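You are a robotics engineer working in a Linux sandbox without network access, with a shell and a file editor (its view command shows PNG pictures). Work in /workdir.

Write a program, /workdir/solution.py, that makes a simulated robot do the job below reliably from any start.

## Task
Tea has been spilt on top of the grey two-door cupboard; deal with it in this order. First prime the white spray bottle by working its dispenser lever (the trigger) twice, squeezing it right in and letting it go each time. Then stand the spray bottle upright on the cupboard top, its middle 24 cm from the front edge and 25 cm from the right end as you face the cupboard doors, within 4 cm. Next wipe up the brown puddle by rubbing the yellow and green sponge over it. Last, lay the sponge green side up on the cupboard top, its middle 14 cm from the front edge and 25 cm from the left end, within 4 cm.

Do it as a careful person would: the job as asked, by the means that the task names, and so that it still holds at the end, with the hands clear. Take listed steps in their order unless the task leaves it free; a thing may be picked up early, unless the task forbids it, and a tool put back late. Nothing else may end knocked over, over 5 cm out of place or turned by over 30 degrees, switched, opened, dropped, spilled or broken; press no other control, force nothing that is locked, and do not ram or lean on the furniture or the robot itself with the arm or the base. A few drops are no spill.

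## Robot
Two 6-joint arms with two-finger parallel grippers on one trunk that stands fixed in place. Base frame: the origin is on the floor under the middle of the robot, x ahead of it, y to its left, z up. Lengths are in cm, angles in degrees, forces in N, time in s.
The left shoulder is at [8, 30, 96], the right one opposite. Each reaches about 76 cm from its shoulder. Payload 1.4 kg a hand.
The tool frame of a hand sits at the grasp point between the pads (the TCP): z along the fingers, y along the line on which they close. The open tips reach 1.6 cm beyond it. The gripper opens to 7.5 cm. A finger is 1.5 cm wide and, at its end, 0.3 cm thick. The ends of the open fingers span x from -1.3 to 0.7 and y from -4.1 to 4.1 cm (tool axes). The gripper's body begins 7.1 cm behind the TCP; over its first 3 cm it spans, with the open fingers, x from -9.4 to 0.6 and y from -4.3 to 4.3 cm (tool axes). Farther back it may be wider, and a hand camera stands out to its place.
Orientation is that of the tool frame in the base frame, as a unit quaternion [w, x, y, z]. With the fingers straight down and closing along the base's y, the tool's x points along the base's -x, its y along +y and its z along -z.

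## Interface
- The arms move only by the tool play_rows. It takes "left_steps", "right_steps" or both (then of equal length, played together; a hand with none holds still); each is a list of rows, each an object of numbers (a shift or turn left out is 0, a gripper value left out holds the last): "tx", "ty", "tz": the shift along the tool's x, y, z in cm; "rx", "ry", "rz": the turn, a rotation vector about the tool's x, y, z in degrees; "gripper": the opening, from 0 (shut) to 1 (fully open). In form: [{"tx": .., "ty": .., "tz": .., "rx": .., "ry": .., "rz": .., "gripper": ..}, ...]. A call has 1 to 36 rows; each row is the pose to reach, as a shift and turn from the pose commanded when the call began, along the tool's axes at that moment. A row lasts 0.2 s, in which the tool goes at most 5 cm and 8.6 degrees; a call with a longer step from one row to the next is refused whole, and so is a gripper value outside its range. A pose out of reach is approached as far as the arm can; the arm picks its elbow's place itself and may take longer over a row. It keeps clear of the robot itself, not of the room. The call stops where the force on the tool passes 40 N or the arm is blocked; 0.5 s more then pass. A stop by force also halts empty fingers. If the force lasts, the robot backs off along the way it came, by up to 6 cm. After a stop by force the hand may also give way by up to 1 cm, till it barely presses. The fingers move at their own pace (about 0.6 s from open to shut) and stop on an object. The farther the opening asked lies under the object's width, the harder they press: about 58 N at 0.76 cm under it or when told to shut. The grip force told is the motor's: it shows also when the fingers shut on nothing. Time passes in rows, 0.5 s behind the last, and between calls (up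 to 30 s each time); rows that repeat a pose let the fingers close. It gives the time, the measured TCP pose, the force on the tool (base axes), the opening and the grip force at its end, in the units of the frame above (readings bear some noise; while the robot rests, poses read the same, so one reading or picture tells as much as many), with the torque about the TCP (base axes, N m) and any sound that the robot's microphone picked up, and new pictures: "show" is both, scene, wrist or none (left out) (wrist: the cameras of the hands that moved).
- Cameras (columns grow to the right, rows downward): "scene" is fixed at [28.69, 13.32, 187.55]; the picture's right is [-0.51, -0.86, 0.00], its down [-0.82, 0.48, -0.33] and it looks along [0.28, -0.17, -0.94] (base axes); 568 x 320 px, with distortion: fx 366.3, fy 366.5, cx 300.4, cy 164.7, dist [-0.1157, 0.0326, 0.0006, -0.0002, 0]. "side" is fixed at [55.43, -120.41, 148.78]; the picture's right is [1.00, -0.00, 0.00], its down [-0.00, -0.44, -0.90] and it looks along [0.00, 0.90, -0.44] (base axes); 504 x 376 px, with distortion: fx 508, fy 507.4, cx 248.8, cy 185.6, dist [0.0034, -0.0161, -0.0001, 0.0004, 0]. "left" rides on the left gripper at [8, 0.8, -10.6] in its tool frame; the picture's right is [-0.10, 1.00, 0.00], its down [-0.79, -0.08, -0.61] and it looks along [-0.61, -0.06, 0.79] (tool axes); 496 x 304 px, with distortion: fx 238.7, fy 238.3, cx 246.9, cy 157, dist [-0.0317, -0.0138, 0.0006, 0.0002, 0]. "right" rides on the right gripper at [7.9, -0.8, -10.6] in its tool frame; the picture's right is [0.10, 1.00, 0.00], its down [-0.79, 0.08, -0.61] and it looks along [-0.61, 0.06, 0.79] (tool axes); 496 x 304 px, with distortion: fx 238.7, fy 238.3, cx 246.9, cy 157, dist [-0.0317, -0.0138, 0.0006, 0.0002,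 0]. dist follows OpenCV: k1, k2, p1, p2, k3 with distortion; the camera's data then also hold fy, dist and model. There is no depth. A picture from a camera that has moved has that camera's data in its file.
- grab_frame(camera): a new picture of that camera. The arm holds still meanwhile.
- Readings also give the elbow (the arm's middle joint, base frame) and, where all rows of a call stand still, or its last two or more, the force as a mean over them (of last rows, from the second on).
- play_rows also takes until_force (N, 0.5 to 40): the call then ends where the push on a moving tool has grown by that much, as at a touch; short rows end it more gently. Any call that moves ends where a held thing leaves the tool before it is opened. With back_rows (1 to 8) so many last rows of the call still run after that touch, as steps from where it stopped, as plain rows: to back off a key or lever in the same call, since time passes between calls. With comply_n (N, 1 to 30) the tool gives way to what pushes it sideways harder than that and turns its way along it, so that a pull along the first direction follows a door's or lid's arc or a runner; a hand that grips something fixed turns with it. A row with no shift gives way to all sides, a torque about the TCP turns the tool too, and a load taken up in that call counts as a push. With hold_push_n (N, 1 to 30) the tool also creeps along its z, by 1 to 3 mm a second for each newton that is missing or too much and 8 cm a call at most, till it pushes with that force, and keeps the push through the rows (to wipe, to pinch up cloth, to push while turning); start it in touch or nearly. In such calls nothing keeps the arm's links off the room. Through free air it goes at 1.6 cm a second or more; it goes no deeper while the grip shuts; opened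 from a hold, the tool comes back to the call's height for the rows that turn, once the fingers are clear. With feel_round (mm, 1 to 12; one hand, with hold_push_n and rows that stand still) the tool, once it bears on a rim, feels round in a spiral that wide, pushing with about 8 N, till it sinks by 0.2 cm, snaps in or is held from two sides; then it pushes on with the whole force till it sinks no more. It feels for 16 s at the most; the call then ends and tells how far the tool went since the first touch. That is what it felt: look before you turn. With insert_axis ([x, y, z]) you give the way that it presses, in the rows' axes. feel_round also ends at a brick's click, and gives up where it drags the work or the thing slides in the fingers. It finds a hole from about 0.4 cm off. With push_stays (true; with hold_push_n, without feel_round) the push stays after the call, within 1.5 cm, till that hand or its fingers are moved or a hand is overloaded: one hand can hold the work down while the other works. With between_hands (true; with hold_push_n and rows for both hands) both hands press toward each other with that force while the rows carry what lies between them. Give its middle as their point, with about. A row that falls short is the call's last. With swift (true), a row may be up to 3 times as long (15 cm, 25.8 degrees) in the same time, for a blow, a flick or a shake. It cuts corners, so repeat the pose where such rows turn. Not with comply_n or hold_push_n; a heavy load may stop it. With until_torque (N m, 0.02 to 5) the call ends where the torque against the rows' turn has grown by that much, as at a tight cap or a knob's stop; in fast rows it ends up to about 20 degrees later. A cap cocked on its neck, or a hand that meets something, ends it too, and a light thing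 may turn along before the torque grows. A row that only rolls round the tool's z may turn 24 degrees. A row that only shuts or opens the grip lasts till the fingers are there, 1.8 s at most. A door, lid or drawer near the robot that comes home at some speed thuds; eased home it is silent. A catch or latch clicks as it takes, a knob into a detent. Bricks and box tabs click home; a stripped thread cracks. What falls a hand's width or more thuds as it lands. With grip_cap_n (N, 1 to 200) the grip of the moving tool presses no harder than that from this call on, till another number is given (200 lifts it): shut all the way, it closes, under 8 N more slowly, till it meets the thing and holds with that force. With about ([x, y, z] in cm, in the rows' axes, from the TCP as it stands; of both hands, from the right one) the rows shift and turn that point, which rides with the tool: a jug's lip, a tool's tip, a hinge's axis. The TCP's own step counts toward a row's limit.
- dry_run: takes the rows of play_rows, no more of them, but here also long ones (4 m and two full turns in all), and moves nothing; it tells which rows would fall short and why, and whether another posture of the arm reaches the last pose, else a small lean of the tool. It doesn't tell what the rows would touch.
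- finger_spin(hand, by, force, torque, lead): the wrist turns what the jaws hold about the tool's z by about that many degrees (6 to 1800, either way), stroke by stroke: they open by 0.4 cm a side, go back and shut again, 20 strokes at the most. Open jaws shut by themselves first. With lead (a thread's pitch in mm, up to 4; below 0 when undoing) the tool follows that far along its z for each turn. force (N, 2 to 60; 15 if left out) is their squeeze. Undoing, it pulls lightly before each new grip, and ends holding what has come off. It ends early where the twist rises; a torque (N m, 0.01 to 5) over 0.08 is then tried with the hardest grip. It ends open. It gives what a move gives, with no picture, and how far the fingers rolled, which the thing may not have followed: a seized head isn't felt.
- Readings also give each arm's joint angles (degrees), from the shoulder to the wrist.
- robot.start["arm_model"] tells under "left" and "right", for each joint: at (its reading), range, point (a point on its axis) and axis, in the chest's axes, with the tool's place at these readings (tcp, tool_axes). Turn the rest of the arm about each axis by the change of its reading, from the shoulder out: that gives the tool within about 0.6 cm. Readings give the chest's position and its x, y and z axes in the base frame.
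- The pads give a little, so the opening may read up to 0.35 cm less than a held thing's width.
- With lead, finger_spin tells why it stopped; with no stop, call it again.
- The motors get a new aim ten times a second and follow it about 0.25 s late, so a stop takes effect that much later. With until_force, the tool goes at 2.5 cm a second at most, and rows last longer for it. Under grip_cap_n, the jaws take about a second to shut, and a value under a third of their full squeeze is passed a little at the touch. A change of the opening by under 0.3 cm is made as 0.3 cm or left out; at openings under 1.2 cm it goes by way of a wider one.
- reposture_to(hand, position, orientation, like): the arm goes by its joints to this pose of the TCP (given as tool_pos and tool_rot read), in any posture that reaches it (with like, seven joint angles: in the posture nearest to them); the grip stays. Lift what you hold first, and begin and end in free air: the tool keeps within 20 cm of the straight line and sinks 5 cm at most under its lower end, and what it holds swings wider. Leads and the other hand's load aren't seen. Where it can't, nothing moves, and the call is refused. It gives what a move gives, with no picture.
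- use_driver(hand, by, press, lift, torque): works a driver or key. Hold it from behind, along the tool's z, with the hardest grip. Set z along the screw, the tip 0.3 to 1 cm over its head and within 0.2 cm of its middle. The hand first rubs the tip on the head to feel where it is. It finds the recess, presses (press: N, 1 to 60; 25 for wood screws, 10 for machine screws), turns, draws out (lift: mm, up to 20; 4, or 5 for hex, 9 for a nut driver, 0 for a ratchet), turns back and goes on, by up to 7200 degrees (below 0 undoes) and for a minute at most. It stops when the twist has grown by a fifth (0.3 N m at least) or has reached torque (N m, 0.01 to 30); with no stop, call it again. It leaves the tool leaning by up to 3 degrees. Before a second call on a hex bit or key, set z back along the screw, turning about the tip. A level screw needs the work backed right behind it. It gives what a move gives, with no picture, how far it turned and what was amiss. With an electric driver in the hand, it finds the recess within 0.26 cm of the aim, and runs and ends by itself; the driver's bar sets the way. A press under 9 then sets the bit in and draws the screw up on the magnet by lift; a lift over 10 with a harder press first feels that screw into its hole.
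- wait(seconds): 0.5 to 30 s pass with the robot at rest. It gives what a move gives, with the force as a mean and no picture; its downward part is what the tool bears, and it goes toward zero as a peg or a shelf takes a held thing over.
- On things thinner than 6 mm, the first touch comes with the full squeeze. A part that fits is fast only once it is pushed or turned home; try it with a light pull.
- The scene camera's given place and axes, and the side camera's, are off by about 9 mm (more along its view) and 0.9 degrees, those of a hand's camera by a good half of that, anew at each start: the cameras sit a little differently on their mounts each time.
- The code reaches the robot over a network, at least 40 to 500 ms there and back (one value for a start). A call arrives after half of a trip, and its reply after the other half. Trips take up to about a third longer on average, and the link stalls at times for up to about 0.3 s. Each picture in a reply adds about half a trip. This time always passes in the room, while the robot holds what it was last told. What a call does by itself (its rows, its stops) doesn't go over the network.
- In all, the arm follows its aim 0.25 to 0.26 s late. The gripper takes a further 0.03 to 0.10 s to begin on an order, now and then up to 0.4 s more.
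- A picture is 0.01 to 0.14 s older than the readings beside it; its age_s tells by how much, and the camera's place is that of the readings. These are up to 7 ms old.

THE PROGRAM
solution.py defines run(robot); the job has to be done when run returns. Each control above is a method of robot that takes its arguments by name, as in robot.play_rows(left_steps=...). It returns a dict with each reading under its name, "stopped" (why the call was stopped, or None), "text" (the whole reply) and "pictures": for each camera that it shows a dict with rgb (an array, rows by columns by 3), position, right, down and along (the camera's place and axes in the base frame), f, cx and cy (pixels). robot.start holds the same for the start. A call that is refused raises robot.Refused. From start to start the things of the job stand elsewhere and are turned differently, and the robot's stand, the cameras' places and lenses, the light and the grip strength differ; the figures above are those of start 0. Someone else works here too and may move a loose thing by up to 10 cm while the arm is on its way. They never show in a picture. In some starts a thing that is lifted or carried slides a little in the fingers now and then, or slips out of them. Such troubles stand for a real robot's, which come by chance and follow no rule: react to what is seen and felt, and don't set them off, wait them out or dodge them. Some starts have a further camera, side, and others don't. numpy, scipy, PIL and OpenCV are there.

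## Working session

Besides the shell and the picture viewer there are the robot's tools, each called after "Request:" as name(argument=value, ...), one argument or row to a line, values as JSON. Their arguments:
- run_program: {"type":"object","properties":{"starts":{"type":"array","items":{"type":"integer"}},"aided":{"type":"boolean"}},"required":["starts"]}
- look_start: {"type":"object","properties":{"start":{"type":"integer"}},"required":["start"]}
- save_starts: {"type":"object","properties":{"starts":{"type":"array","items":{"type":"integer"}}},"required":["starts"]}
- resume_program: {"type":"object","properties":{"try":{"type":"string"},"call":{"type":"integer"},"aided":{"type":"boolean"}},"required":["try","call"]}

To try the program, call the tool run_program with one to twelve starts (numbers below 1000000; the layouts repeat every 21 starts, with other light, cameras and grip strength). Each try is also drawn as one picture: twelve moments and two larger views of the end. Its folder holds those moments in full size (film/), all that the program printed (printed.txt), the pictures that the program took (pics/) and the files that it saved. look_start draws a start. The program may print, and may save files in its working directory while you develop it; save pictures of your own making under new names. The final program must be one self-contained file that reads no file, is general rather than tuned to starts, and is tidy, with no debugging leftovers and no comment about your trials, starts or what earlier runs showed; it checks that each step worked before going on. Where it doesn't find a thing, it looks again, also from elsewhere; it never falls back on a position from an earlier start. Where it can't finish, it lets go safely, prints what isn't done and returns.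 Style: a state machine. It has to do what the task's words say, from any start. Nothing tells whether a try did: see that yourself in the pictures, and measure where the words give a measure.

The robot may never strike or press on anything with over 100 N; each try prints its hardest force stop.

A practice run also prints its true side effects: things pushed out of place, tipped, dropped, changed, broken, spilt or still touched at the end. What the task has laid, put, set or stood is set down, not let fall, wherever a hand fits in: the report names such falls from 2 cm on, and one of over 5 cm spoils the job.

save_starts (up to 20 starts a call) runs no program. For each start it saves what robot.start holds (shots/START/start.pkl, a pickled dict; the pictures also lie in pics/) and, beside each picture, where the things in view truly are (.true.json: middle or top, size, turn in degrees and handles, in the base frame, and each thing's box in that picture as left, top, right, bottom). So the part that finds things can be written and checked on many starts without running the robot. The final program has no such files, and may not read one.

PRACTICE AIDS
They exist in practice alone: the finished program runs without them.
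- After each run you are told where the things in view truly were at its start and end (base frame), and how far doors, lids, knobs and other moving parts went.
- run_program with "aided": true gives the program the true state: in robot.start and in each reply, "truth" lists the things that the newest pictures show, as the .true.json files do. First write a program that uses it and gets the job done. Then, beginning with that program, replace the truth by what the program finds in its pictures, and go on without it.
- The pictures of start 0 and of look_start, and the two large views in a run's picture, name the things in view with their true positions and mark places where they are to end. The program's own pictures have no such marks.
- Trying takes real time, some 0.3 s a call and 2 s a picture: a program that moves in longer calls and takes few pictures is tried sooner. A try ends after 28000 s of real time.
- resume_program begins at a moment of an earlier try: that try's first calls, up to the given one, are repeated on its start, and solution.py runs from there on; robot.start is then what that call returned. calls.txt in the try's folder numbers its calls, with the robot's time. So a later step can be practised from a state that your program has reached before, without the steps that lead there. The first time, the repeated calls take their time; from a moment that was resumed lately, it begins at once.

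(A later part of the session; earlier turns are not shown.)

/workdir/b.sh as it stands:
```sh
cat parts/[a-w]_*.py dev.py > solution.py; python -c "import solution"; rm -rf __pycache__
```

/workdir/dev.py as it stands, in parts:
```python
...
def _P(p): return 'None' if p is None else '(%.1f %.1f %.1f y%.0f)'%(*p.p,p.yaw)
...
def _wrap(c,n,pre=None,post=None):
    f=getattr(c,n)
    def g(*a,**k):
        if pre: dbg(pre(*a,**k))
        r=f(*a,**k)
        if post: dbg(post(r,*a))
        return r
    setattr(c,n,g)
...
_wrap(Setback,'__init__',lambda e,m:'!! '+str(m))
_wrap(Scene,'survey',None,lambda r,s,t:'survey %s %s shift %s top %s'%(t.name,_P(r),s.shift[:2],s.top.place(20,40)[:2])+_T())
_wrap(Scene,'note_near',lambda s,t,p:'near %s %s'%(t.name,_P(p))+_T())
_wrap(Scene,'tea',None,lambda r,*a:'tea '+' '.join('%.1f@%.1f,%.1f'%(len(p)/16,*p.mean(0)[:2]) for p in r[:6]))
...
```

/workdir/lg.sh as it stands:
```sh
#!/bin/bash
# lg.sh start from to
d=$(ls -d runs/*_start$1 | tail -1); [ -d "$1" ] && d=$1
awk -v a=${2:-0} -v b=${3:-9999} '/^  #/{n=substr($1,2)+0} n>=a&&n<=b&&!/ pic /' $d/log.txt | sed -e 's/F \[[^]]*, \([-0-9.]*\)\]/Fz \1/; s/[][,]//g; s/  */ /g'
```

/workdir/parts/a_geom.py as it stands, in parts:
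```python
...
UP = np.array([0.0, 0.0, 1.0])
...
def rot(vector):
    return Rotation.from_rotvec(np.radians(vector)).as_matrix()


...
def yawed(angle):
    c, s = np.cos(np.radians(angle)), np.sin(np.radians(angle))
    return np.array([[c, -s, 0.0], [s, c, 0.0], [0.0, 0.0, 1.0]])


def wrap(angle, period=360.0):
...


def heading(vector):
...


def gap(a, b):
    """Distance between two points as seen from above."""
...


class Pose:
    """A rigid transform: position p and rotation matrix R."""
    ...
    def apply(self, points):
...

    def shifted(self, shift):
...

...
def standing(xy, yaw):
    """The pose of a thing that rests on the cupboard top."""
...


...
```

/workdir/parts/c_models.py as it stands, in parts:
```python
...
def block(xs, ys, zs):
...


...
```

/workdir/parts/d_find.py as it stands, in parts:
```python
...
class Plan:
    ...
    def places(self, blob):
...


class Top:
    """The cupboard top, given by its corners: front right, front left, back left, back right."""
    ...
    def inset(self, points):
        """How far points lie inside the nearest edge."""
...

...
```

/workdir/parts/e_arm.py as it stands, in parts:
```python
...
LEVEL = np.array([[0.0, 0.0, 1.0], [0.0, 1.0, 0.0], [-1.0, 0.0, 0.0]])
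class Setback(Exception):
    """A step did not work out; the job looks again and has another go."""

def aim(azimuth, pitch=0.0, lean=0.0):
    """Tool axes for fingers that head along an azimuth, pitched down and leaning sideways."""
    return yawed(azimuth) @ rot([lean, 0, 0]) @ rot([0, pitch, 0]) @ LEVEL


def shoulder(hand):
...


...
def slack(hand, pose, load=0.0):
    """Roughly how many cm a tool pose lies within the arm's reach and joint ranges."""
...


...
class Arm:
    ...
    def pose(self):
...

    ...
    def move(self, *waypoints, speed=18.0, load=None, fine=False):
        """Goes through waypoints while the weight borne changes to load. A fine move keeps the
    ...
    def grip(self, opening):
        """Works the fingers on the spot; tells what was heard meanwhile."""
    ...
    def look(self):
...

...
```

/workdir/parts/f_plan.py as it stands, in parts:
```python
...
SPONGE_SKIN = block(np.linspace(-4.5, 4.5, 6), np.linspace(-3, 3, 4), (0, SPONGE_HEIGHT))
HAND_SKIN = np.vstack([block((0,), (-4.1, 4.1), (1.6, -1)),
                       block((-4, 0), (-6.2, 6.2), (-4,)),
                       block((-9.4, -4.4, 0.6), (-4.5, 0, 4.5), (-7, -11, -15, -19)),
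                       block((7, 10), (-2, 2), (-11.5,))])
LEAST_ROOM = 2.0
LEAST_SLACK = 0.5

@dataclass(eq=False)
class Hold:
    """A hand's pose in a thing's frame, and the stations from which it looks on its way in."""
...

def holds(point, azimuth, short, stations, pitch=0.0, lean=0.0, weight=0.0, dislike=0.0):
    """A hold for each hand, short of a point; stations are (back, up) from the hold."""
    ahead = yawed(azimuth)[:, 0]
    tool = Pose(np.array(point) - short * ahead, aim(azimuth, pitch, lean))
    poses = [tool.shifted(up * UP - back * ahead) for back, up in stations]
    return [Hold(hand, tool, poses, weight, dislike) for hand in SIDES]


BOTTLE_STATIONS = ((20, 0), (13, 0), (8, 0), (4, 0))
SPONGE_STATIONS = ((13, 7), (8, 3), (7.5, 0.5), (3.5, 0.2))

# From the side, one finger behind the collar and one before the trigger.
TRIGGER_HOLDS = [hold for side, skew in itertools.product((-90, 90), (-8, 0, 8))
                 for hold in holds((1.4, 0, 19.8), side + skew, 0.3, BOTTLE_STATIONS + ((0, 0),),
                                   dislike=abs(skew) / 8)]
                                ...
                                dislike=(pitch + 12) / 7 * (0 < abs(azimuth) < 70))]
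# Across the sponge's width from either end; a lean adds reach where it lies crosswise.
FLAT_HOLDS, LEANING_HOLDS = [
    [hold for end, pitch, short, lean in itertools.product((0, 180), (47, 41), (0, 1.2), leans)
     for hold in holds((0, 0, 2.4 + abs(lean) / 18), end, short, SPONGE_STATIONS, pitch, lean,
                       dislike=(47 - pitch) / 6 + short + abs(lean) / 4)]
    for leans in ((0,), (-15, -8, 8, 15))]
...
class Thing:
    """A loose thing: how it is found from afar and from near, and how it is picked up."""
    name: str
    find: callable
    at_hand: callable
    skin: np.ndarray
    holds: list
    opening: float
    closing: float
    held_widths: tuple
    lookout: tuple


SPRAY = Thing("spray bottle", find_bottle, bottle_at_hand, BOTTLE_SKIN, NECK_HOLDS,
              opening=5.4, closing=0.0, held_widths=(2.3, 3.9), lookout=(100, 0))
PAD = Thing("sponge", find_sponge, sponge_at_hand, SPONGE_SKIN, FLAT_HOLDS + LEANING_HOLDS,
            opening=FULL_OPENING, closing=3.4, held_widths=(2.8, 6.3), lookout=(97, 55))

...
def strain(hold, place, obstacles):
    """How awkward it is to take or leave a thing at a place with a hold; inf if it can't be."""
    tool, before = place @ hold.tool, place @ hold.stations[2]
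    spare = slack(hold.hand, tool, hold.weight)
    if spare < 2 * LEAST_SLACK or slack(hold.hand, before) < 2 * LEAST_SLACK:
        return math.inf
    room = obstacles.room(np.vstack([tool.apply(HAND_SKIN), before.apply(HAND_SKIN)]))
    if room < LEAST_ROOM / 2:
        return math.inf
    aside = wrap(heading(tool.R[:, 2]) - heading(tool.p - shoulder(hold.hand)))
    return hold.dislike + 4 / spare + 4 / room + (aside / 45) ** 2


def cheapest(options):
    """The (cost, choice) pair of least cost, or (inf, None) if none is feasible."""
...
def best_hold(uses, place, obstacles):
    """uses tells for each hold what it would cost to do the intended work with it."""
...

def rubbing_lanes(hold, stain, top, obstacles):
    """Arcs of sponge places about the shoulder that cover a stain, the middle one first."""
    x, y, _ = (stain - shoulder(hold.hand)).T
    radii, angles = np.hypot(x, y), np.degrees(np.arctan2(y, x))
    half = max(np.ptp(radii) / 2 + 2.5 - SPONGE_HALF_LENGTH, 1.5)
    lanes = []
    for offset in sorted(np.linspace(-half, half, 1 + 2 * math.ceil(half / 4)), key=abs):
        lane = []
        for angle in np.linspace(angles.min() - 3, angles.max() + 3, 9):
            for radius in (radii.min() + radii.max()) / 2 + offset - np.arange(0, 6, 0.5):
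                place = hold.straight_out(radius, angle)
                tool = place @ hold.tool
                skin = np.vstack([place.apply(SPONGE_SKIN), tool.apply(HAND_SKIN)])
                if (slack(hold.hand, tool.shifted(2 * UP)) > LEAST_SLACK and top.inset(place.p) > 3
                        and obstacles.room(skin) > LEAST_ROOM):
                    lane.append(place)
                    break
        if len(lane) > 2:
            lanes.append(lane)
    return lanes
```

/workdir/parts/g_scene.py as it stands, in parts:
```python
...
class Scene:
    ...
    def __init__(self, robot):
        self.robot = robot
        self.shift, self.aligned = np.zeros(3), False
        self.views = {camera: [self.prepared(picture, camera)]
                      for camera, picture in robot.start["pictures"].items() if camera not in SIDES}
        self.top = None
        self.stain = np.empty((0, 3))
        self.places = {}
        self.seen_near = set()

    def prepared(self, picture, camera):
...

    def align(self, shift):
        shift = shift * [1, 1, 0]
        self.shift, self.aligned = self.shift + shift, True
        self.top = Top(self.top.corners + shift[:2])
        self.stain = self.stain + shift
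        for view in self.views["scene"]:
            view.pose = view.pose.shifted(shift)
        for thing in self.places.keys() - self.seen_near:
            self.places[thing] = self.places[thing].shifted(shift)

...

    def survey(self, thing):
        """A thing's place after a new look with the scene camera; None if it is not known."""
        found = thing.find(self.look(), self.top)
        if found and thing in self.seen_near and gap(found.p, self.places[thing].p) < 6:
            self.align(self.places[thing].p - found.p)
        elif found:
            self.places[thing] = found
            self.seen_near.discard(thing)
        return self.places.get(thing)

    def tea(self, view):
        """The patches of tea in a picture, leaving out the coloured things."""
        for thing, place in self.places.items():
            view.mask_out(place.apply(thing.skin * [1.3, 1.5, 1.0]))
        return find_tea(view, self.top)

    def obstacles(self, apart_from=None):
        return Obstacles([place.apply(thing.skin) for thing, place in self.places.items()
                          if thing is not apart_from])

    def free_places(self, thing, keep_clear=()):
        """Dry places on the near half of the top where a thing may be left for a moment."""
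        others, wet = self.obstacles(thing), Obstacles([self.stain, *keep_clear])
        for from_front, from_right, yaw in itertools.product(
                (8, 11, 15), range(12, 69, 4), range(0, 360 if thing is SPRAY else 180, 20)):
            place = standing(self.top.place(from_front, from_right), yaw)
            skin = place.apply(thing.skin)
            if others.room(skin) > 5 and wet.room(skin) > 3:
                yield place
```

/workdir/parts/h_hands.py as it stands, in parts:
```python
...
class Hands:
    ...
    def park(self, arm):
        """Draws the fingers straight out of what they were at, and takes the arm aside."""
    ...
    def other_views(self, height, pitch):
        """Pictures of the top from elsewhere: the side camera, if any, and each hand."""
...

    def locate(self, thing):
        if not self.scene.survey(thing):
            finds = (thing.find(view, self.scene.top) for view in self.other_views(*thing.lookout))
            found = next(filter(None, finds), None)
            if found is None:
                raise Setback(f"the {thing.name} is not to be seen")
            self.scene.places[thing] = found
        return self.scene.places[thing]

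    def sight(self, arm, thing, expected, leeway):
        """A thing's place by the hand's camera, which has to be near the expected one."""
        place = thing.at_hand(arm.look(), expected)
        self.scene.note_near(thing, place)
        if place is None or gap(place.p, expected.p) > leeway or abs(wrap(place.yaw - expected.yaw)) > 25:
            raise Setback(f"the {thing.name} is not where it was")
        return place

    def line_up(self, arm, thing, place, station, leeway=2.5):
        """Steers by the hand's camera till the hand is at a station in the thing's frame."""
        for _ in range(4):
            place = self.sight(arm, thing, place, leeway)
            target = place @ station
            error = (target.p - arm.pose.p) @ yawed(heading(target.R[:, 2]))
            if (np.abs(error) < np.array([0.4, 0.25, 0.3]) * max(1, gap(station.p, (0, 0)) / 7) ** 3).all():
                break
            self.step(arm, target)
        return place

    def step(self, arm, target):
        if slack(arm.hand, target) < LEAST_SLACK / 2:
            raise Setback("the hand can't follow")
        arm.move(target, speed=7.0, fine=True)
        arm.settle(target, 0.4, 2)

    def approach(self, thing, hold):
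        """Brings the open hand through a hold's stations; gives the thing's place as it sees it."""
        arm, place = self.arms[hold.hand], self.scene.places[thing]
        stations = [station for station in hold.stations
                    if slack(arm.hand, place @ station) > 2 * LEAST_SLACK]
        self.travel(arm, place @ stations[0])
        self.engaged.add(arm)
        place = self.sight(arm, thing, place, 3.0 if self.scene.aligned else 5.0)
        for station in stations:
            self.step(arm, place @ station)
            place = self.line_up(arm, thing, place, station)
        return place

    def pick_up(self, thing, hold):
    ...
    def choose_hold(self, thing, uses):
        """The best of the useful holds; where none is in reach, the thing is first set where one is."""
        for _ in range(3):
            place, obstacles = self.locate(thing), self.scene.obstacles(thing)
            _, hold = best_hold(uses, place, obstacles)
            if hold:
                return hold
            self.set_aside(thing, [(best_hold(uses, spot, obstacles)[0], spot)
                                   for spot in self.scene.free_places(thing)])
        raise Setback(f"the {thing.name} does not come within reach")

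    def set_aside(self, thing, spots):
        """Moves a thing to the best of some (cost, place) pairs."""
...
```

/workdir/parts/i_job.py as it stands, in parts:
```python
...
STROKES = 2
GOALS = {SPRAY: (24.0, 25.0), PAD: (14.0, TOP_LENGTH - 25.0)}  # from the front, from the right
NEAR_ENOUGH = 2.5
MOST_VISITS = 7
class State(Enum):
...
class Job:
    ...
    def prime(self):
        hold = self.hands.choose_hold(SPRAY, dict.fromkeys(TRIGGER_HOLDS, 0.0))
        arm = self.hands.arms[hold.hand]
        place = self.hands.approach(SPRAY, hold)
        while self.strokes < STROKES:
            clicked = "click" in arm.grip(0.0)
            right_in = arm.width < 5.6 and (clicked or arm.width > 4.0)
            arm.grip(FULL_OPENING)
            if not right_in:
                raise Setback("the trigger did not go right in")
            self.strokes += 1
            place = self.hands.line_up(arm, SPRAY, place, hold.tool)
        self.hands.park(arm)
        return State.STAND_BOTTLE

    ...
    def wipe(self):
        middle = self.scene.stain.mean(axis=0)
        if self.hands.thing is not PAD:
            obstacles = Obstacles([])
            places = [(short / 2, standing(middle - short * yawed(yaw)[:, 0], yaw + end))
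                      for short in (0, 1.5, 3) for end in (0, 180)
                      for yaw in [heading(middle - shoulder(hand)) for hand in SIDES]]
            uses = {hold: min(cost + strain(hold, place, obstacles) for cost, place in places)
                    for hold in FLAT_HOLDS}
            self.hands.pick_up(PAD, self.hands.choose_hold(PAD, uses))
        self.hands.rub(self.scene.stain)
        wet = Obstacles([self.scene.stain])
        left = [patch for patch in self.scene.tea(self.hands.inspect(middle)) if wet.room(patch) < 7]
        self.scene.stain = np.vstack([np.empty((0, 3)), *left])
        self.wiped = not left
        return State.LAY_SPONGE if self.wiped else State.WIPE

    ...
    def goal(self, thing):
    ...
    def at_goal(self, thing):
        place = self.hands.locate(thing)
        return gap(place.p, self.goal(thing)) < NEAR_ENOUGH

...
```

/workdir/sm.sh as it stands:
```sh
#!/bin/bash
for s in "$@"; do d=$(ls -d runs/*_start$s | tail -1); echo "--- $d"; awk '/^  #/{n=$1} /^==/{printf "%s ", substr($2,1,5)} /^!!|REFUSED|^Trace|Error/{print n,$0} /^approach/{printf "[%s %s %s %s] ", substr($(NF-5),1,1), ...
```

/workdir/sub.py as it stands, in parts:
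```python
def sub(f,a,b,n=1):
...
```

```bash
cd /workdir && cat > ed1.py <<'E'
from sub import sub
f='parts/f_plan.py'
sub(f,'''def holds(point, azimuth, short, stations, pitch=0.0, lean=0.0, weight=0.0, dislike=0.0):
    """A hold for each hand, short of a point; stations are (back, up) from the hold."""
    ahead = yawed(azimuth)[:, 0]
    tool = Pose(np.array(point) - short * ahead, aim(azimuth, pitch, lean))
    poses = [tool.shifted(up * UP - back * ahead) for back, up in stations]
''','''def holds(point, azimuth, short, stations, pitch=0.0, weight=0.0, dislike=0.0):
    """A hold for each hand, short of a point; stations are (back, up, steeper) from the hold."""
    ahead = yawed(azimuth)[:, 0]
    tool = Pose(np.array(point) - short * ahead, aim(azimuth, pitch))
    poses = [Pose(tool.p + up * UP - back * ahead, aim(azimuth, pitch + steeper))
             for back, up, steeper in stations]
''')
sub(f,'''BOTTLE_STATIONS = ((20, 0), (13, 0), (8, 0), (4, 0))
SPONGE_STATIONS = ((13, 7), (8, 3), (7.5, 0.5), (3.5, 0.2))
''','''BOTTLE_STATIONS = ((20, 0, 0), (13, 0, 0), (8, 0, 0), (4, 0, 0))
SPONGE_STATIONS = ((7, 7, 18), (8, 0.6, 0), (3.5, 0.2, 0))
''')
sub(f,"BOTTLE_STATIONS + ((0, 0),)","BOTTLE_STATIONS + ((0, 0, 0),)")
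s=open(f).read()
a=s.index("# Across the sponge's width");b=s.index("@dataclass(eq=False)\nclass Thing")
s=s[:a]+'''# Across the sponge's width, from either end.
SPONGE_HOLDS = [hold for end, pitch, short in itertools.product((0, 180), (47, 41), (0, 1.2))
                for hold in holds((0, 0, 2.4), end, short, SPONGE_STATIONS, pitch,
                                  dislike=(47 - pitch) / 6 + short)]
# Shut fingertips beside one end of the sponge, to swing it about its other end.
NUDGES = [replace(hold, tool=hold.tool.shifted(spot))
          for azimuth, pitch in itertools.product(range(0, 360, 20), (47, 41))
          for hold in holds((0, 0, 2.6), azimuth, 0, SPONGE_STATIONS[:1], pitch, dislike=(47 - pitch) / 6)
          for spot in block((-3.0, 3.0), (-5.6, 5.6), (0,))]


def swing(nudge, angle):
    """How the sponge moves, in its own frame, when a nudge turns it through an angle."""
    end, side, _ = np.sign(nudge.tool.p)
    pivot, R = np.array([-5.0 * end, 0.0, 0.0]), yawed(-angle * end * side)
    return Pose(pivot - R @ pivot, R)


'''+s[b:]
open(f,'w').write(s)
sub(f,"FLAT_HOLDS + LEANING_HOLDS","SPONGE_HOLDS")
sub(f,'''    tool, before = place @ hold.tool, place @ hold.stations[2]
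    spare = slack(hold.hand, tool, hold.weight)
    if spare < 2 * LEAST_SLACK or slack(hold.hand, before) < 2 * LEAST_SLACK:
        return math.inf
    room = obstacles.room(np.vstack([tool.apply(HAND_SKIN), before.apply(HAND_SKIN)]))
    if room < LEAST_ROOM / 2:
        return math.inf
''','''    tool = place @ hold.tool
    spare = slack(hold.hand, tool, hold.weight)
    if spare < 2 * LEAST_SLACK:
        return math.inf
    way_in = [place @ station for station in hold.stations if gap(station.p, (0, 0)) < 10]
    room = obstacles.room(np.vstack([pose.apply(HAND_SKIN) for pose in [tool, *way_in]]))
    if room < LEAST_ROOM / 2 or any(slack(hold.hand, pose) < 2 * LEAST_SLACK for pose in way_in):
        return math.inf
''')
f='parts/e_arm.py'
sub(f,'''def aim(azimuth, pitch=0.0, lean=0.0):
    """Tool axes for fingers that head along an azimuth, pitched down and leaning sideways."""
    return yawed(azimuth) @ rot([lean, 0, 0]) @ rot([0, pitch, 0]) @ LEVEL''','''def aim(azimuth, pitch=0.0):
    """Tool axes for fingers that head along an azimuth, pitched down from the level."""
    return yawed(azimuth) @ rot([0, pitch, 0]) @ LEVEL''')
f='parts/g_scene.py'
sub(f,"        self.seen_near = set()\n","        self.sightings = {}\n")
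s=open(f).read()
a=s.index("    def align(");b=s.index("    def tea(")
s=s[:a]+'''    def survey(self, thing):
        """Seeks a thing with the scene camera and tells whether it shows. What a hand has found
        out about its place holds for as long as this camera sees no change."""
        before, found = self.sightings.pop(thing, None), thing.find(self.look(), self.top)
        if found:
            self.sightings[thing] = found
            if not (before and thing.alike(found, before, 1.5)):
                self.places[thing] = found
        return found is not None

    def note(self, thing, place):
        """Records a thing's place, or with None that it is not where it was."""
        if place is None:
            self.places.pop(thing, None)
        else:
            self.places[thing] = standing(place.p, place.yaw)

    def align(self, thing):
        """Shifts all else so that the scene camera sees a thing where a hand has found it."""
        place, sighting = self.places[thing], self.sightings.get(thing)
        if sighting and gap(place.p, sighting.p - self.shift) < 5:
            shift = place.p - sighting.p
            self.shift, self.aligned = self.shift + shift, True
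            self.top = Top(self.top.corners + shift[:2])
            self.stain = self.stain + shift
            for view in self.views["scene"]:
                view.pose = view.pose.shifted(shift)
            for poses in (self.places, self.sightings):
                poses.update({key: pose.shifted(shift) for key, pose in poses.items()})
            self.places[thing] = place

'''+s[b:]
open(f,'w').write(s)
f='parts/f_plan.py'
sub(f,'''    lookout: tuple

''','''    lookout: tuple
    symmetry: int

    def alike(self, one, other, leeway):
        return gap(one.p, other.p) < leeway and abs(wrap(one.yaw - other.yaw, self.symmetry)) < 25

''')
sub(f,"lookout=(100, 0))","lookout=(100, 0), symmetry=360)")
sub(f,"lookout=(97, 55))","lookout=(97, 55), symmetry=180)")
sub('parts/g_scene.py',"range(0, 360 if thing is SPRAY else 180, 20)","range(0, thing.symmetry, 20)")
f='parts/h_hands.py'
s=open(f).read()
a=s.index("    def locate(");b=s.index("    def step(")
s=s[:a]+'''    def locate(self, thing):
        """A thing's place after a new look, from elsewhere too if the scene camera leaves doubt."""
        scene = self.scene
        if not (scene.survey(thing) and thing in scene.places):
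            finds = (thing.find(view, scene.top) for view in self.other_views(*thing.lookout))
            found = next(filter(None, finds), scene.sightings.get(thing))
            if found is None:
                raise Setback(f"the {thing.name} is not to be seen")
            if thing not in scene.places or gap(found.p, scene.places[thing].p) > 6:
                scene.note(thing, found)
        return scene.places[thing]

    def sight(self, arm, thing, expected, leeway):
        """A thing's place by the hand's camera, which has to be near the expected one."""
        place = thing.at_hand(arm.look(), expected)
        self.scene.note(thing, place)
        if place is None or not thing.alike(place, expected, leeway):
            raise Setback(f"the {thing.name} is not where it was")
        return place

    def line_up(self, thing, hold, place, station):
        """Steers by the hand's camera till the hand is at a station in the thing's frame."""
        arm = self.arms[hold.hand]
        allowed = np.array([0.4, 0.25, 0.3]) * max(1, np.linalg.norm(station.p - hold.tool.p) / 7) ** 3
        for _ in range(4):
            place = self.sight(arm, thing, place, 2.5)
            target = place @ station
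            if (np.abs((target.p - arm.pose.p) @ yawed(heading(target.R[:, 2]))) < allowed).all():
                break
            self.step(arm, target)
        return place

'''+s[b:]
open(f,'w').write(s)
sub(f,'''            place = self.line_up(arm, thing, place, station)
        return place
''','''            place = self.line_up(thing, hold, place, station)
        self.scene.align(thing)
        return place
''')
sub(f,"note_near","note",0)
sub(f,'''where none is in reach, the thing is first set where one is."""
        for _ in range(3):''','''where none is in reach, the thing is first moved."""
        for _ in range(4):''')
sub(f,'''            self.set_aside(thing, [(best_hold(uses, spot, obstacles)[0], spot)
                                   for spot in self.scene.free_places(thing)])
        raise Setback(f"the {thing.name} does not come within reach")
''','''            if thing is PAD and all(strain(hold, place, obstacles) == math.inf for hold in thing.holds):
                self.nudge_sponge()
            else:
                self.set_aside(thing, [(best_hold(uses, spot, obstacles)[0], spot)
                                       for spot in self.scene.free_places(thing)])
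        raise Setback(f"the {thing.name} does not come within reach")

    def nudge_sponge(self):
        """Swings a sponge that lies crosswise round with the shut fingertips."""
        nudge, angle = best_nudge(self.scene.places[PAD], self.scene.top, self.scene.obstacles(PAD))
        arm = self.arms[nudge.hand]
        place = self.approach(PAD, nudge)
        start = place @ nudge.tool
        arm.grip(0.0)
        self.step(arm, start.shifted(4 * UP))
        self.step(arm, start)
        arm.move(*[Pose((place @ swing(nudge, turn)).apply(nudge.tool.p * [1, 0.75, 1]), start.R)
                   for turn in np.linspace(0, angle, 5)], speed=4.0, fine=True)
        arm.move(arm.pose.shifted(5 * UP + 0.2 * (start.p - arm.pose.p)), speed=6.0)
        self.park(arm)
''')
f='parts/f_plan.py'
sub(f,'''def rubbing_lanes(''','''def best_nudge(place, top, obstacles):
    """The nudge and its angle that leave the sponge lengthwise before a hand and well on the top."""
    def cost(nudge, angle):
        end = place @ swing(nudge, angle)
        if top.inset(end.p) < min(5.0, top.inset(place.p)):
            return math.inf
        outward = end.p - shoulder(nudge.hand)
        return (strain(nudge, place, obstacles) + 8 / obstacles.room(end.apply(SPONGE_SKIN))
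                + (wrap(end.yaw - heading(outward), 180) / 30) ** 2 + ((gap(outward, (0, 0)) - 52) / 5) ** 2)

    _, choice = cheapest((cost(*pair), pair) for pair in itertools.product(NUDGES, (25, 40, 55)))
    if choice is None:
        raise Setback("the sponge is out of reach")
    return choice


def rubbing_lanes(''')
f='parts/i_job.py'
sub(f,"FLAT_HOLDS","SPONGE_HOLDS")
sub(f,'''        hold = self.hands.choose_hold(SPRAY, dict.fromkeys(TRIGGER_HOLDS, 0.0))
''','''        if self.strokes == STROKES:
            return State.STAND_BOTTLE
        hold = self.hands.choose_hold(SPRAY, dict.fromkeys(TRIGGER_HOLDS, 0.0))
''')
sub(f,"self.hands.line_up(arm, SPRAY, place, hold.tool)","self.hands.line_up(SPRAY, hold, place, hold.tool)")
sub(f,'''        place = self.hands.locate(thing)
        return gap(place.p, self.goal(thing)) < NEAR_ENOUGH''','''        place = self.hands.locate(thing)
        return gap(self.scene.sightings.get(thing, place).p, self.goal(thing)) < NEAR_ENOUGH''')
sub(f,"NEAR_ENOUGH = 2.5","NEAR_ENOUGH = 2.2")
f='dev.py'
sub(f,"_wrap(Scene,'note_near'","_wrap(Scene,'note'")
sub(f,"(t.name,_P(r),s.shift[:2]","(t.name,_P(s.sightings.get(t)),s.shift[:2]")
E
python ed1.py && sh b.sh
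```

```text
(no output)
```

Request:
run_program(
  starts=[0,1,2,7,19,4],
  aided=true,
)

```text
start 0: the program ran to its end; ended at 429 s after 272 calls; force stops 0; side effects: none; picture: runs/011_start0/film.png
truly, at the start (base frame, cm): spray bottle trigger middle [62.1, 21.5, 102.5], turned to -0.0 degrees (shut 0.0, open 20.0); spray bottle middle [60.2, 18.3, 93.5], turned -121.0 degrees; supply cupboard top top [69.8, 0.0, 80.0], turned -90.0 degrees; sponge middle [60.3, -21.6, 81.6]; mug middle [78.0, -33.0, 84.7], turned 180.0 degrees; filled water bottle middle [82.8, 35.0, 91.0], turned -180.0 degrees
truly, at the end (base frame, cm): spray bottle trigger middle [77.0, -16.4, 102.5], turned to -0.0 degrees (shut 0.0, open 20.0); spray bottle middle [73.4, -15.9, 93.5], turned 171.0 degrees; supply cupboard top top [69.8, 0.0, 80.0], turned -90.0 degrees; sponge middle [63.8, 14.3, 81.6]; bottle cap middle [82.8, 35.0, 101.6], turned 180.0 degrees; mug middle [78.0, -33.0, 84.7], turned 180.0 degrees; filled water bottle middle [82.8, 35.0, 91.0], turned -180.0 degrees
truly, parts that move: spray bottle trigger turns from 0 (shut) to 20 (open) degrees: -0 at the start, -0 to 20 on the way, -0 at the end; right supply cupboard door turns from 0 (shut) to 108 (open) degrees: 0 at the start, 0 to 0 on the way, 0 at the end; left supply cupboard door turns from 0 (shut) to 108 (open) degrees: 0 at the start, 0 to 0 on the way, 0 at the end

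start 1: the program ran to its end; ended at 200 s after 128 calls; force stops 0; side effects: none; picture: runs/011_start1/film.png
truly, at the start (base frame, cm): spray bottle trigger middle [61.7, 13.6, 102.5], turned to -0.0 degrees (shut 0.0, open 20.0); spray bottle middle [64.9, 15.4, 93.5], turned 28.0 degrees; supply cupboard top top [74.8, 0.0, 80.0], turned -90.0 degrees; sponge middle [63.3, -24.2, 81.6]; mug middle [83.0, -33.0, 84.7], turned 180.0 degrees
truly, at the end (base frame, cm): spray bottle trigger middle [76.5, -15.5, 102.5], turned to -0.0 degrees (shut 0.0, open 20.0); spray bottle middle [80.0, -14.5, 93.5], turned 16.0 degrees; supply cupboard top top [74.8, 0.0, 80.0], turned -90.0 degrees; sponge middle [63.2, -19.9, 81.6]
truly, parts that move: spray bottle trigger turns from 0 (shut) to 20 (open) degrees: -0 at the start, -0 to 20 on the way, -0 at the end; right supply cupboard door turns from 0 (shut) to 108 (open) degrees: 0 at the start, 0 to 0 on the way, 0 at the end
Stopped because the sponge is out of reach. Not done: laying the sponge in its place.

start 2: the program ran to its end; ended at 329 s after 203 calls; force stops 0; side effects: none; picture: runs/011_start2/film.png
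truly, at the start (base frame, cm): spray bottle trigger middle [57.0, 10.3, 102.5], turned to -0.0 degrees (shut 0.0, open 20.0); spray bottle middle [58.8, 7.1, 93.5], turned -61.0 degrees; supply cupboard top top [69.8, -10.0, 80.0], turned -90.0 degrees; sponge middle [53.3, -26.7, 81.6]; mug middle [78.0, -43.0, 84.7], turned 180.0 degrees; filled water bottle middle [82.8, 25.0, 91.0], turned -180.0 degrees
truly, at the end (base frame, cm): spray bottle trigger middle [76.2, -21.0, 102.5], turned to -0.0 degrees (shut 0.0, open 20.0); spray bottle middle [75.3, -24.6, 93.5], turned -104.0 degrees; supply cupboard top top [69.8, -10.0, 80.0], turned -90.0 degrees; sponge middle [65.8, 4.1, 81.6]; bottle cap middle [82.8, 25.0, 101.6], turned 180.0 degrees
truly, parts that move: spray bottle trigger turns from 0 (shut) to 20 (open) degrees: -0 at the start, -0 to 20 on the way, -0 at the end; right supply cupboard door turns from 0 (shut) to 108 (open) degrees: 0 at the start, 0 to 0 on the way, 0 at the end; left supply cupboard door turns from 0 (shut) to 108 (open) degrees: 0 at the start, 0 to 0 on the way, 0 at the end
Stopped because the sponge is out of reach. Not done: the last check.

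start 7: the program ran to its end; ended at 353 s after 187 calls; force stops 0; side effects: none; picture: runs/011_start7/film.png
truly, at the start (base frame, cm): spray bottle trigger middle [57.9, 7.4, 102.5], turned to -0.0 degrees (shut 0.0, open 20.0); spray bottle middle [59.0, 10.9, 93.5], turned 72.0 degrees; supply cupboard top top [69.8, -5.0, 80.0], turned -90.0 degrees; sponge middle [61.1, -19.8, 81.6]; mug middle [78.0, -38.0, 84.7], turned 180.0 degrees; filled water bottle middle [82.8, 30.0, 91.0], turned -180.0 degrees
truly, at the end (base frame, cm): spray bottle trigger middle [73.9, -24.9, 102.5], turned to -0.0 degrees (shut 0.0, open 20.0); spray bottle middle [73.7, -21.3, 93.5], turned 93.0 degrees; supply cupboard top top [69.8, -5.0, 80.0], turned -90.0 degrees; sponge middle [63.8, 9.6, 81.6]; bottle cap middle [82.8, 30.0, 101.6], turned 180.0 degrees
truly, parts that move: spray bottle trigger turns from 0 (shut) to 20 (open) degrees: -0 at the start, -0 to 20 on the way, -0 at the end; right supply cupboard door turns from 0 (shut) to 108 (open) degrees: 0 at the start, 0 to 0 on the way, 0 at the end; left supply cupboard door turns from 0 (shut) to 108 (open) degrees: 0 at the start, 0 to 0 on the way, 0 at the end

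start 19: the program ran to its end; ended at 264 s after 163 calls; force stops 0; side effects: none; picture: runs/011_start19/film.png
truly, at the start (base frame, cm): spray bottle trigger middle [65.5, 3.1, 102.5], turned to -0.0 degrees (shut 0.0, open 20.0); spray bottle middle [63.2, 5.9, 93.5], turned 130.0 degrees; supply cupboard top top [74.8, -10.0, 80.0], turned -90.0 degrees; sponge middle [63.4, -33.3, 81.6]
truly, at the end (base frame, cm): spray bottle trigger middle [80.1, -29.4, 102.5], turned to -0.0 degrees (shut 0.0, open 20.0); spray bottle middle [79.2, -25.8, 93.5], turned 104.0 degrees; supply cupboard top top [74.8, -10.0, 80.0], turned -90.0 degrees; sponge middle [58.5, -27.9, 81.6]
truly, parts that move: spray bottle trigger turns from 0 (shut) to 20 (open) degrees: -0 at the start, -0 to 20 on the way, -0 at the end; right supply cupboard door turns from 0 (shut) to 108 (open) degrees: 0 at the start, 0 to 0 on the way, 0 at the end
Stopped because the sponge is out of reach. Not done: laying the sponge in its place.

start 4: the program ran to its end; ended at 169 s after 124 calls; force stops 0; side effects: sponge was laid on the spill, not wiped over it; picture: runs/011_start4/film.png
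truly, at the start (base frame, cm): spray bottle trigger middle [64.9, 17.5, 102.5], turned to -0.0 degrees (shut 0.0, open 20.0); spray bottle middle [62.4, 14.9, 93.5], turned -134.0 degrees; supply cupboard top top [74.8, 0.0, 80.0], turned -90.0 degrees; sponge middle [62.1, -20.2, 81.6]; mug middle [83.0, -33.0, 84.7], turned 180.0 degrees
truly, at the end (base frame, cm): spray bottle trigger middle [84.9, -14.1, 102.5], turned to -0.0 degrees (shut 0.0, open 20.0); spray bottle middle [81.3, -14.4, 93.5], turned -175.0 degrees; supply cupboard top top [74.8, 0.0, 80.0], turned -90.0 degrees; sponge middle [62.1, -20.2, 81.6]
truly, parts that move: spray bottle trigger turns from 0 (shut) to 20 (open) degrees: -0 at the start, -0 to 20 on the way, -0 at the end
Stopped because the spray bottle is out of reach. Not done: wiping up the tea, laying the sponge in its place.
```

```bash
cd /workdir && ./sm.sh 0 1 2 7 19 4; ./lg.sh 1 75 130 | cut -c1-150
```

```text
--- runs/011_start0
PREPA PRIME [l psi-90 pitch-0 slack9.2] STAND [r psi0 pitch-5 slack4.7] STAND [r psi0 pitch2 slack6.6] #97 !! the spray bottle is not where it was
STAND [r psi0 pitch2 slack4.2] #110 !! the spray bottle is not where it was
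STAND [r psi0 pitch2 slack6.5] #117 !! the spray bottle is not where it was
STAND [r psi0 pitch2 slack4.0] STAND FIND_ WIPE [r psi180 pitch47 slack11.1] LAY_S [l psi180 pitch47 slack4.1] LAY_S REVIE 

--- runs/011_start1
PREPA PRIME [l psi90 pitch-0 slack7.6] STAND [r psi180 pitch-12 slack2.5] STAND FIND_ WIPE [r psi0 pitch41 slack8.4] LAY_S #116 !! the sponge is out of reach
LAY_S #118 !! the sponge is out of reach
LAY_S #120 !! the sponge is out of reach
LAY_S #122 !! the sponge is out of reach
LAY_S #124 !! the sponge is out of reach
LAY_S #126 !! the sponge is out of reach
LAY_S #128 !! the sponge is out of reach

--- runs/011_start2
PREPA PRIME [r psi-90 pitch-0 slack11.3] STAND [r psi-75 pitch2 slack7.8] STAND FIND_ WIPE [r psi-80 pitch47 slack10.1] [r psi0 pitch47 slack14.9] #108 !! stopped in row 9 (right hand): the held thing left the tool; the commanded pose is now the measured one
WIPE [r psi0 pitch47 slack6.7] LAY_S [l psi0 pitch41 slack4.9] LAY_S #193 !! the sponge is out of reach
LAY_S #195 !! the sponge is out of reach
LAY_S #197 !! the sponge is out of reach
LAY_S #199 !! the sponge is out of reach
LAY_S #201 !! the sponge is out of reach
LAY_S #203 !! the sponge is out of reach

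--- runs/011_start7
PREPA PRIME [l psi90 pitch-0 slack8.6] #33 !! the spray bottle is not where it was
PRIME [r psi90 pitch-0 slack10.4] STAND [r psi90 pitch2 slack7.1] STAND FIND_ WIPE [r psi-100 pitch47 slack4.3] [r psi0 pitch47 slack11.9] LAY_S [l psi0 pitch41 slack5.3] LAY_S REVIE 

--- runs/011_start19
PREPA PRIME [r psi90 pitch-0 slack10.1] STAND [r psi75 pitch2 slack8.5] STAND FIND_ WIPE [r psi-80 pitch47 slack5.5] [r psi0 pitch47 slack11.5] LAY_S #151 !! the sponge is out of reach
LAY_S #153 !! the sponge is out of reach
LAY_S #155 !! the sponge is out of reach
LAY_S #157 !! the sponge is out of reach
LAY_S #159 !! the sponge is out of reach
LAY_S #161 !! the sponge is out of reach
LAY_S #163 !! the sponge is out of reach

--- runs/011_start4
PREPA PRIME [l psi-90 pitch-0 slack9.9] #27 !! the spray bottle is not where it was
PRIME [l psi-90 pitch-0 slack9.8] #32 !! the spray bottle is not where it was
PRIME [l psi-90 pitch-0 slack9.6] STAND [r psi0 pitch-12 slack2.4] STAND #109 !! the spray bottle is out of reach
STAND #112 !! the spray bottle is out of reach
STAND #115 !! the spray bottle is out of reach
STAND #118 !! the spray bottle is out of reach
STAND #121 !! the spray bottle is out of reach
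STAND #124 !! the spray bottle is out of reach

survey sponge (63.1 -25.3 80.0 y150) shift 0.22 -2.56 top 74.6 -0.81 trueB(80.0 -14.5 foot80.0 y-164 t0) trueS(63.3 -24.2 81.6 top83.2 y-29)
approach sponge right psi0 az-30 pitch41 lean0 slack8.4
 #76 t108.1 R n12 57.07 -22.26 89.89 az-29 p58 Fz -1.3 w 7.49 0.0 
near sponge (63.1 -23.5 80.7 y-27) trueB(80.0 -14.5 foot80.0 y-164 t0) trueS(63.3 -24.2 81.6 top83.2 y-29)
 #78 t110.0 R n4 56.96 -20.16 90.05 az-28 p59 Fz 0.3 w 7.49 0.1 
near sponge (63.3 -23.4 80.7 y-27) trueB(80.0 -14.5 foot80.0 y-164 t0) trueS(63.3 -24.2 81.6 top83.2 y-29)
 #80 t112.5 R n7 56.03 -19.59 82.61 az-27 p43 Fz -0.8 w 7.49 0.0 
 #81 t114.0 R n4 56.06 -19.64 83.52 az-27 p41 Fz -0.8 w 7.49 0.0 
near sponge (63.1 -23.4 80.5 y-27) trueB(80.0 -14.5 foot80.0 y-164 t0) trueS(63.3 -24.2 81.6 top83.2 y-29)
 #83 t116.2 R n6 60.05 -21.62 84.42 az-27 p39 Fz 0.8 w 7.49 0.0 
 #84 t117.7 R n4 59.87 -21.87 83.04 az-28 p41 Fz 1.6 w 7.49 0.1 
near sponge (63.0 -23.7 80.3 y-27) trueB(80.0 -14.5 foot80.0 y-164 t0) trueS(63.5 -24.2 81.6 top83.2 y-29)
 #86 t119.7 R n5 63.2 -23.44 82.8 az-27 p41 Fz 0.5 w 7.49 0.0 
 #87 t121.0 R n2 63.45 -23.39 83.08 az-27 p40 Fz 2.8 w 3.5 10.4 
 #88 t122.7 R n5 63.04 -23.41 84.11 az-28 p42 Fz -3.0 w 3.5 9.6 
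 #89 t124.1 R n4 63.41 -23.34 84.91 az-27 p41 Fz -2.0 w 3.5 9.5 
carry to (69.7 -8.3 80.0 y18) load 1.1
 #90 t126.0 R n6 58.63 -21.29 85.93 az-16 p40 Fz -2.4 w 3.5 9.7 
 #91 t127.9 R n6 52.93 -18.83 85.58 az-4 p41 Fz -1.3 w 3.5 9.8 
 #92 t130.0 R n7 58.58 -15.06 86.54 az4 p39 Fz 0.9 w 3.5 9.9 
 #93 t132.1 R n7 64.24 -11.54 85.45 az11 p40 Fz 0.5 w 3.5 9.3 
 #94 t134.1 R n7 69.71 -7.8 85.41 az19 p41 Fz -0.9 w 3.5 9.2 
 #95 t136.8 R n10 69.34 -7.84 82.88 az19 p42 Fz 6.5 w 3.53 10.7 
 #96 t141.7 R n21 69.03 -6.29 83.04 az23 p41 Fz 3.9 w 3.5 10.5 
 #97 t146.6 R n21 67.29 -6.8 82.95 az22 p41 Fz 3.6 w 3.5 11.0 
 #98 t151.6 R n22 69.38 -5.88 83.15 az23 p41 Fz 3.4 w 3.5 10.3 
 #99 t156.7 R n22 69.08 -6.25 82.98 az23 p41 Fz 3.3 w 3.5 10.6 
 #100 t161.6 R n21 67.23 -6.6 82.94 az23 p41 Fz 4.2 w 3.5 10.0 
 #101 t166.7 R n22 69.28 -6.0 83.13 az22 p41 Fz 3.6 w 3.5 10.2 
 #102 t169.2 R n9 69.34 -6.09 85.04 az22 p42 Fz -0.7 w 3.5 9.6 
carry to (62.4 -20.4 80.0 y9) load 0.5
 #103 t171.1 R n6 65.68 -9.71 84.79 az19 p42 Fz -0.7 w 3.5 9.6 
 #104 t172.9 R n6 63.23 -13.98 85.87 az16 p40 Fz -0.9 w 3.5 9.5 
 #105 t174.8 R n6 62.61 -19.87 85.5 az10 p41 Fz -1.7 w 3.5 9.4 
near sponge (62.4 -20.3 82.4 y9) trueB(80.0 -14.5 foot80.0 y-164 t0) trueS(63.1 -19.8 83.7 top85.6 y8)
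 #106 t178.0 L n12 53.55 4.87 96.29 az-27 p55 Fz -0.1 w 7.49 0.1 
 #108 t181.3 L n12 41.02 36.0 108.05 az-0 p0 Fz 2.3 w 7.49 0.0 
tea 
== LAY_SPONGE
 #109 t183.9 R n9 62.89 -19.83 83.72 az10 p39 Fz 1.3 w 3.5 9.5 
 #110 t185.6 R n5 62.56 -19.78 83.4 az10 p40 Fz 1.6 w 3.5 10.0 
 #111 t187.3 R n5 62.71 -19.72 83.6 az10 p39 Fz 0.5 w 3.5 9.4 
near sponge (62.6 -20.2 80.5 y9) trueB(80.0 -14.5 foot80.0 y-164 t0) trueS(63.2 -19.9 81.9 top83.8 y8)
 #112 t188.6 R n2 62.6 -19.76 83.52 az10 p40 Fz 0.6 w 4.22 7.5 
 #113 t189.8 R n2 62.6 -19.77 83.52 az10 p40 Fz 0.0 w 7.49 0.1 
 #114 t192.7 R n11 52.1 -21.55 89.99 az10 p40 Fz -1.4 w 7.49 0.0 
 #115 t195.4 R n10 41.2 -35.94 107.98 az-0 p0 Fz 2.4 w 7.49 0.1 
survey sponge (62.9 -19.3 80.0 y7) shift 0.13 -0.89 top 74.5 0.86 trueB(80.0 -14.5 foot80.0 y-164 t0) trueS(63.2 -19.9 81.6 top83.2 y7)
!! the sponge is out of reach
== LAY_SPONGE
survey sponge (62.9 -19.4 80.0 y6) shift 0.13 -0.89 top 74.5 0.86 trueB(80.0 -14.5 foot80.0 y-164 t0) trueS(63.2 -19.9 81.6 top83.2 y7)
survey sponge (62.9 -19.4 80.0 y7) shift 0.13 -0.89 top 74.5 0.86 trueB(80.0 -14.5 foot80.0 y-164 t0) trueS(63.2 -19.9 81.6 top83.2 y7)
!! the sponge is out of reach
== LAY_SPONGE
survey sponge (62.9 -19.4 80.0 y7) shift 0.13 -0.89 top 74.5 0.86 trueB(80.0 -14.5 foot80.0 y-164 t0) trueS(63.2 -19.9 81.6 top83.2 y7)
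survey sponge (62.9 -19.4 80.0 y7) shift 0.13 -0.89 top 74.5 0.86 trueB(80.0 -14.5 foot80.0 y-164 t0) trueS(63.2 -19.9 81.6 top83.2 y7)
!! the sponge is out of reach
== LAY_SPONGE
survey sponge (62.9 -19.4 80.0 y-174) shift 0.13 -0.89 top 74.5 0.86 trueB(80.0 -14.5 foot80.0 y-164 t0) trueS(63.2 -19.9 81.6 top83.2 y7)
survey sponge (62.9 -19.4 80.0 y7) shift 0.13 -0.89 top 74.5 0.86 trueB(80.0 -14.5 foot80.0 y-164 t0) trueS(63.2 -19.9 81.6 top83.2 y7)
!! the sponge is out of reach
== LAY_SPONGE
survey sponge (62.9 -19.4 80.0 y7) shift 0.13 -0.89 top 74.5 0.86 trueB(80.0 -14.5 foot80.0 y-164 t0) trueS(63.2 -19.9 81.6 top83.2 y7)
survey sponge (62.9 -19.4 80.0 y7) shift 0.13 -0.89 top 74.5 0.86 trueB(80.0 -14.5 foot80.0 y-164 t0) trueS(63.2 -19.9 81.6 top83.2 y7)
!! the sponge is out of reach
== LAY_SPONGE
survey sponge (62.9 -19.4 80.0 y-174) shift 0.13 -0.89 top 74.5 0.86 trueB(80.0 -14.5 foot80.0 y-164 t0) trueS(63.2 -19.9 81.6 top83.2 y7)
survey sponge (62.9 -19.4 80.0 y7) shift 0.13 -0.89 top 74.5 0.86 trueB(80.0 -14.5 foot80.0 y-164 t0) trueS(63.2 -19.9 81.6 top83.2 y7)
!! the sponge is out of reach
== LAY_SPONGE
survey sponge (62.9 -19.4 80.0 y6) shift 0.13 -0.89 top 74.5 0.86 trueB(80.0 -14.5 foot80.0 y-164 t0) trueS(63.2 -19.9 81.6 top83.2 y7)
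survey sponge (62.9 -19.4 80.0 y-174) shift 0.13 -0.89 top 74.5 0.86 trueB(80.0 -14.5 foot80.0 y-164 t0) trueS(63.2 -19.9 81.6 top83.2 y7)
!! the sponge is out of reach
```

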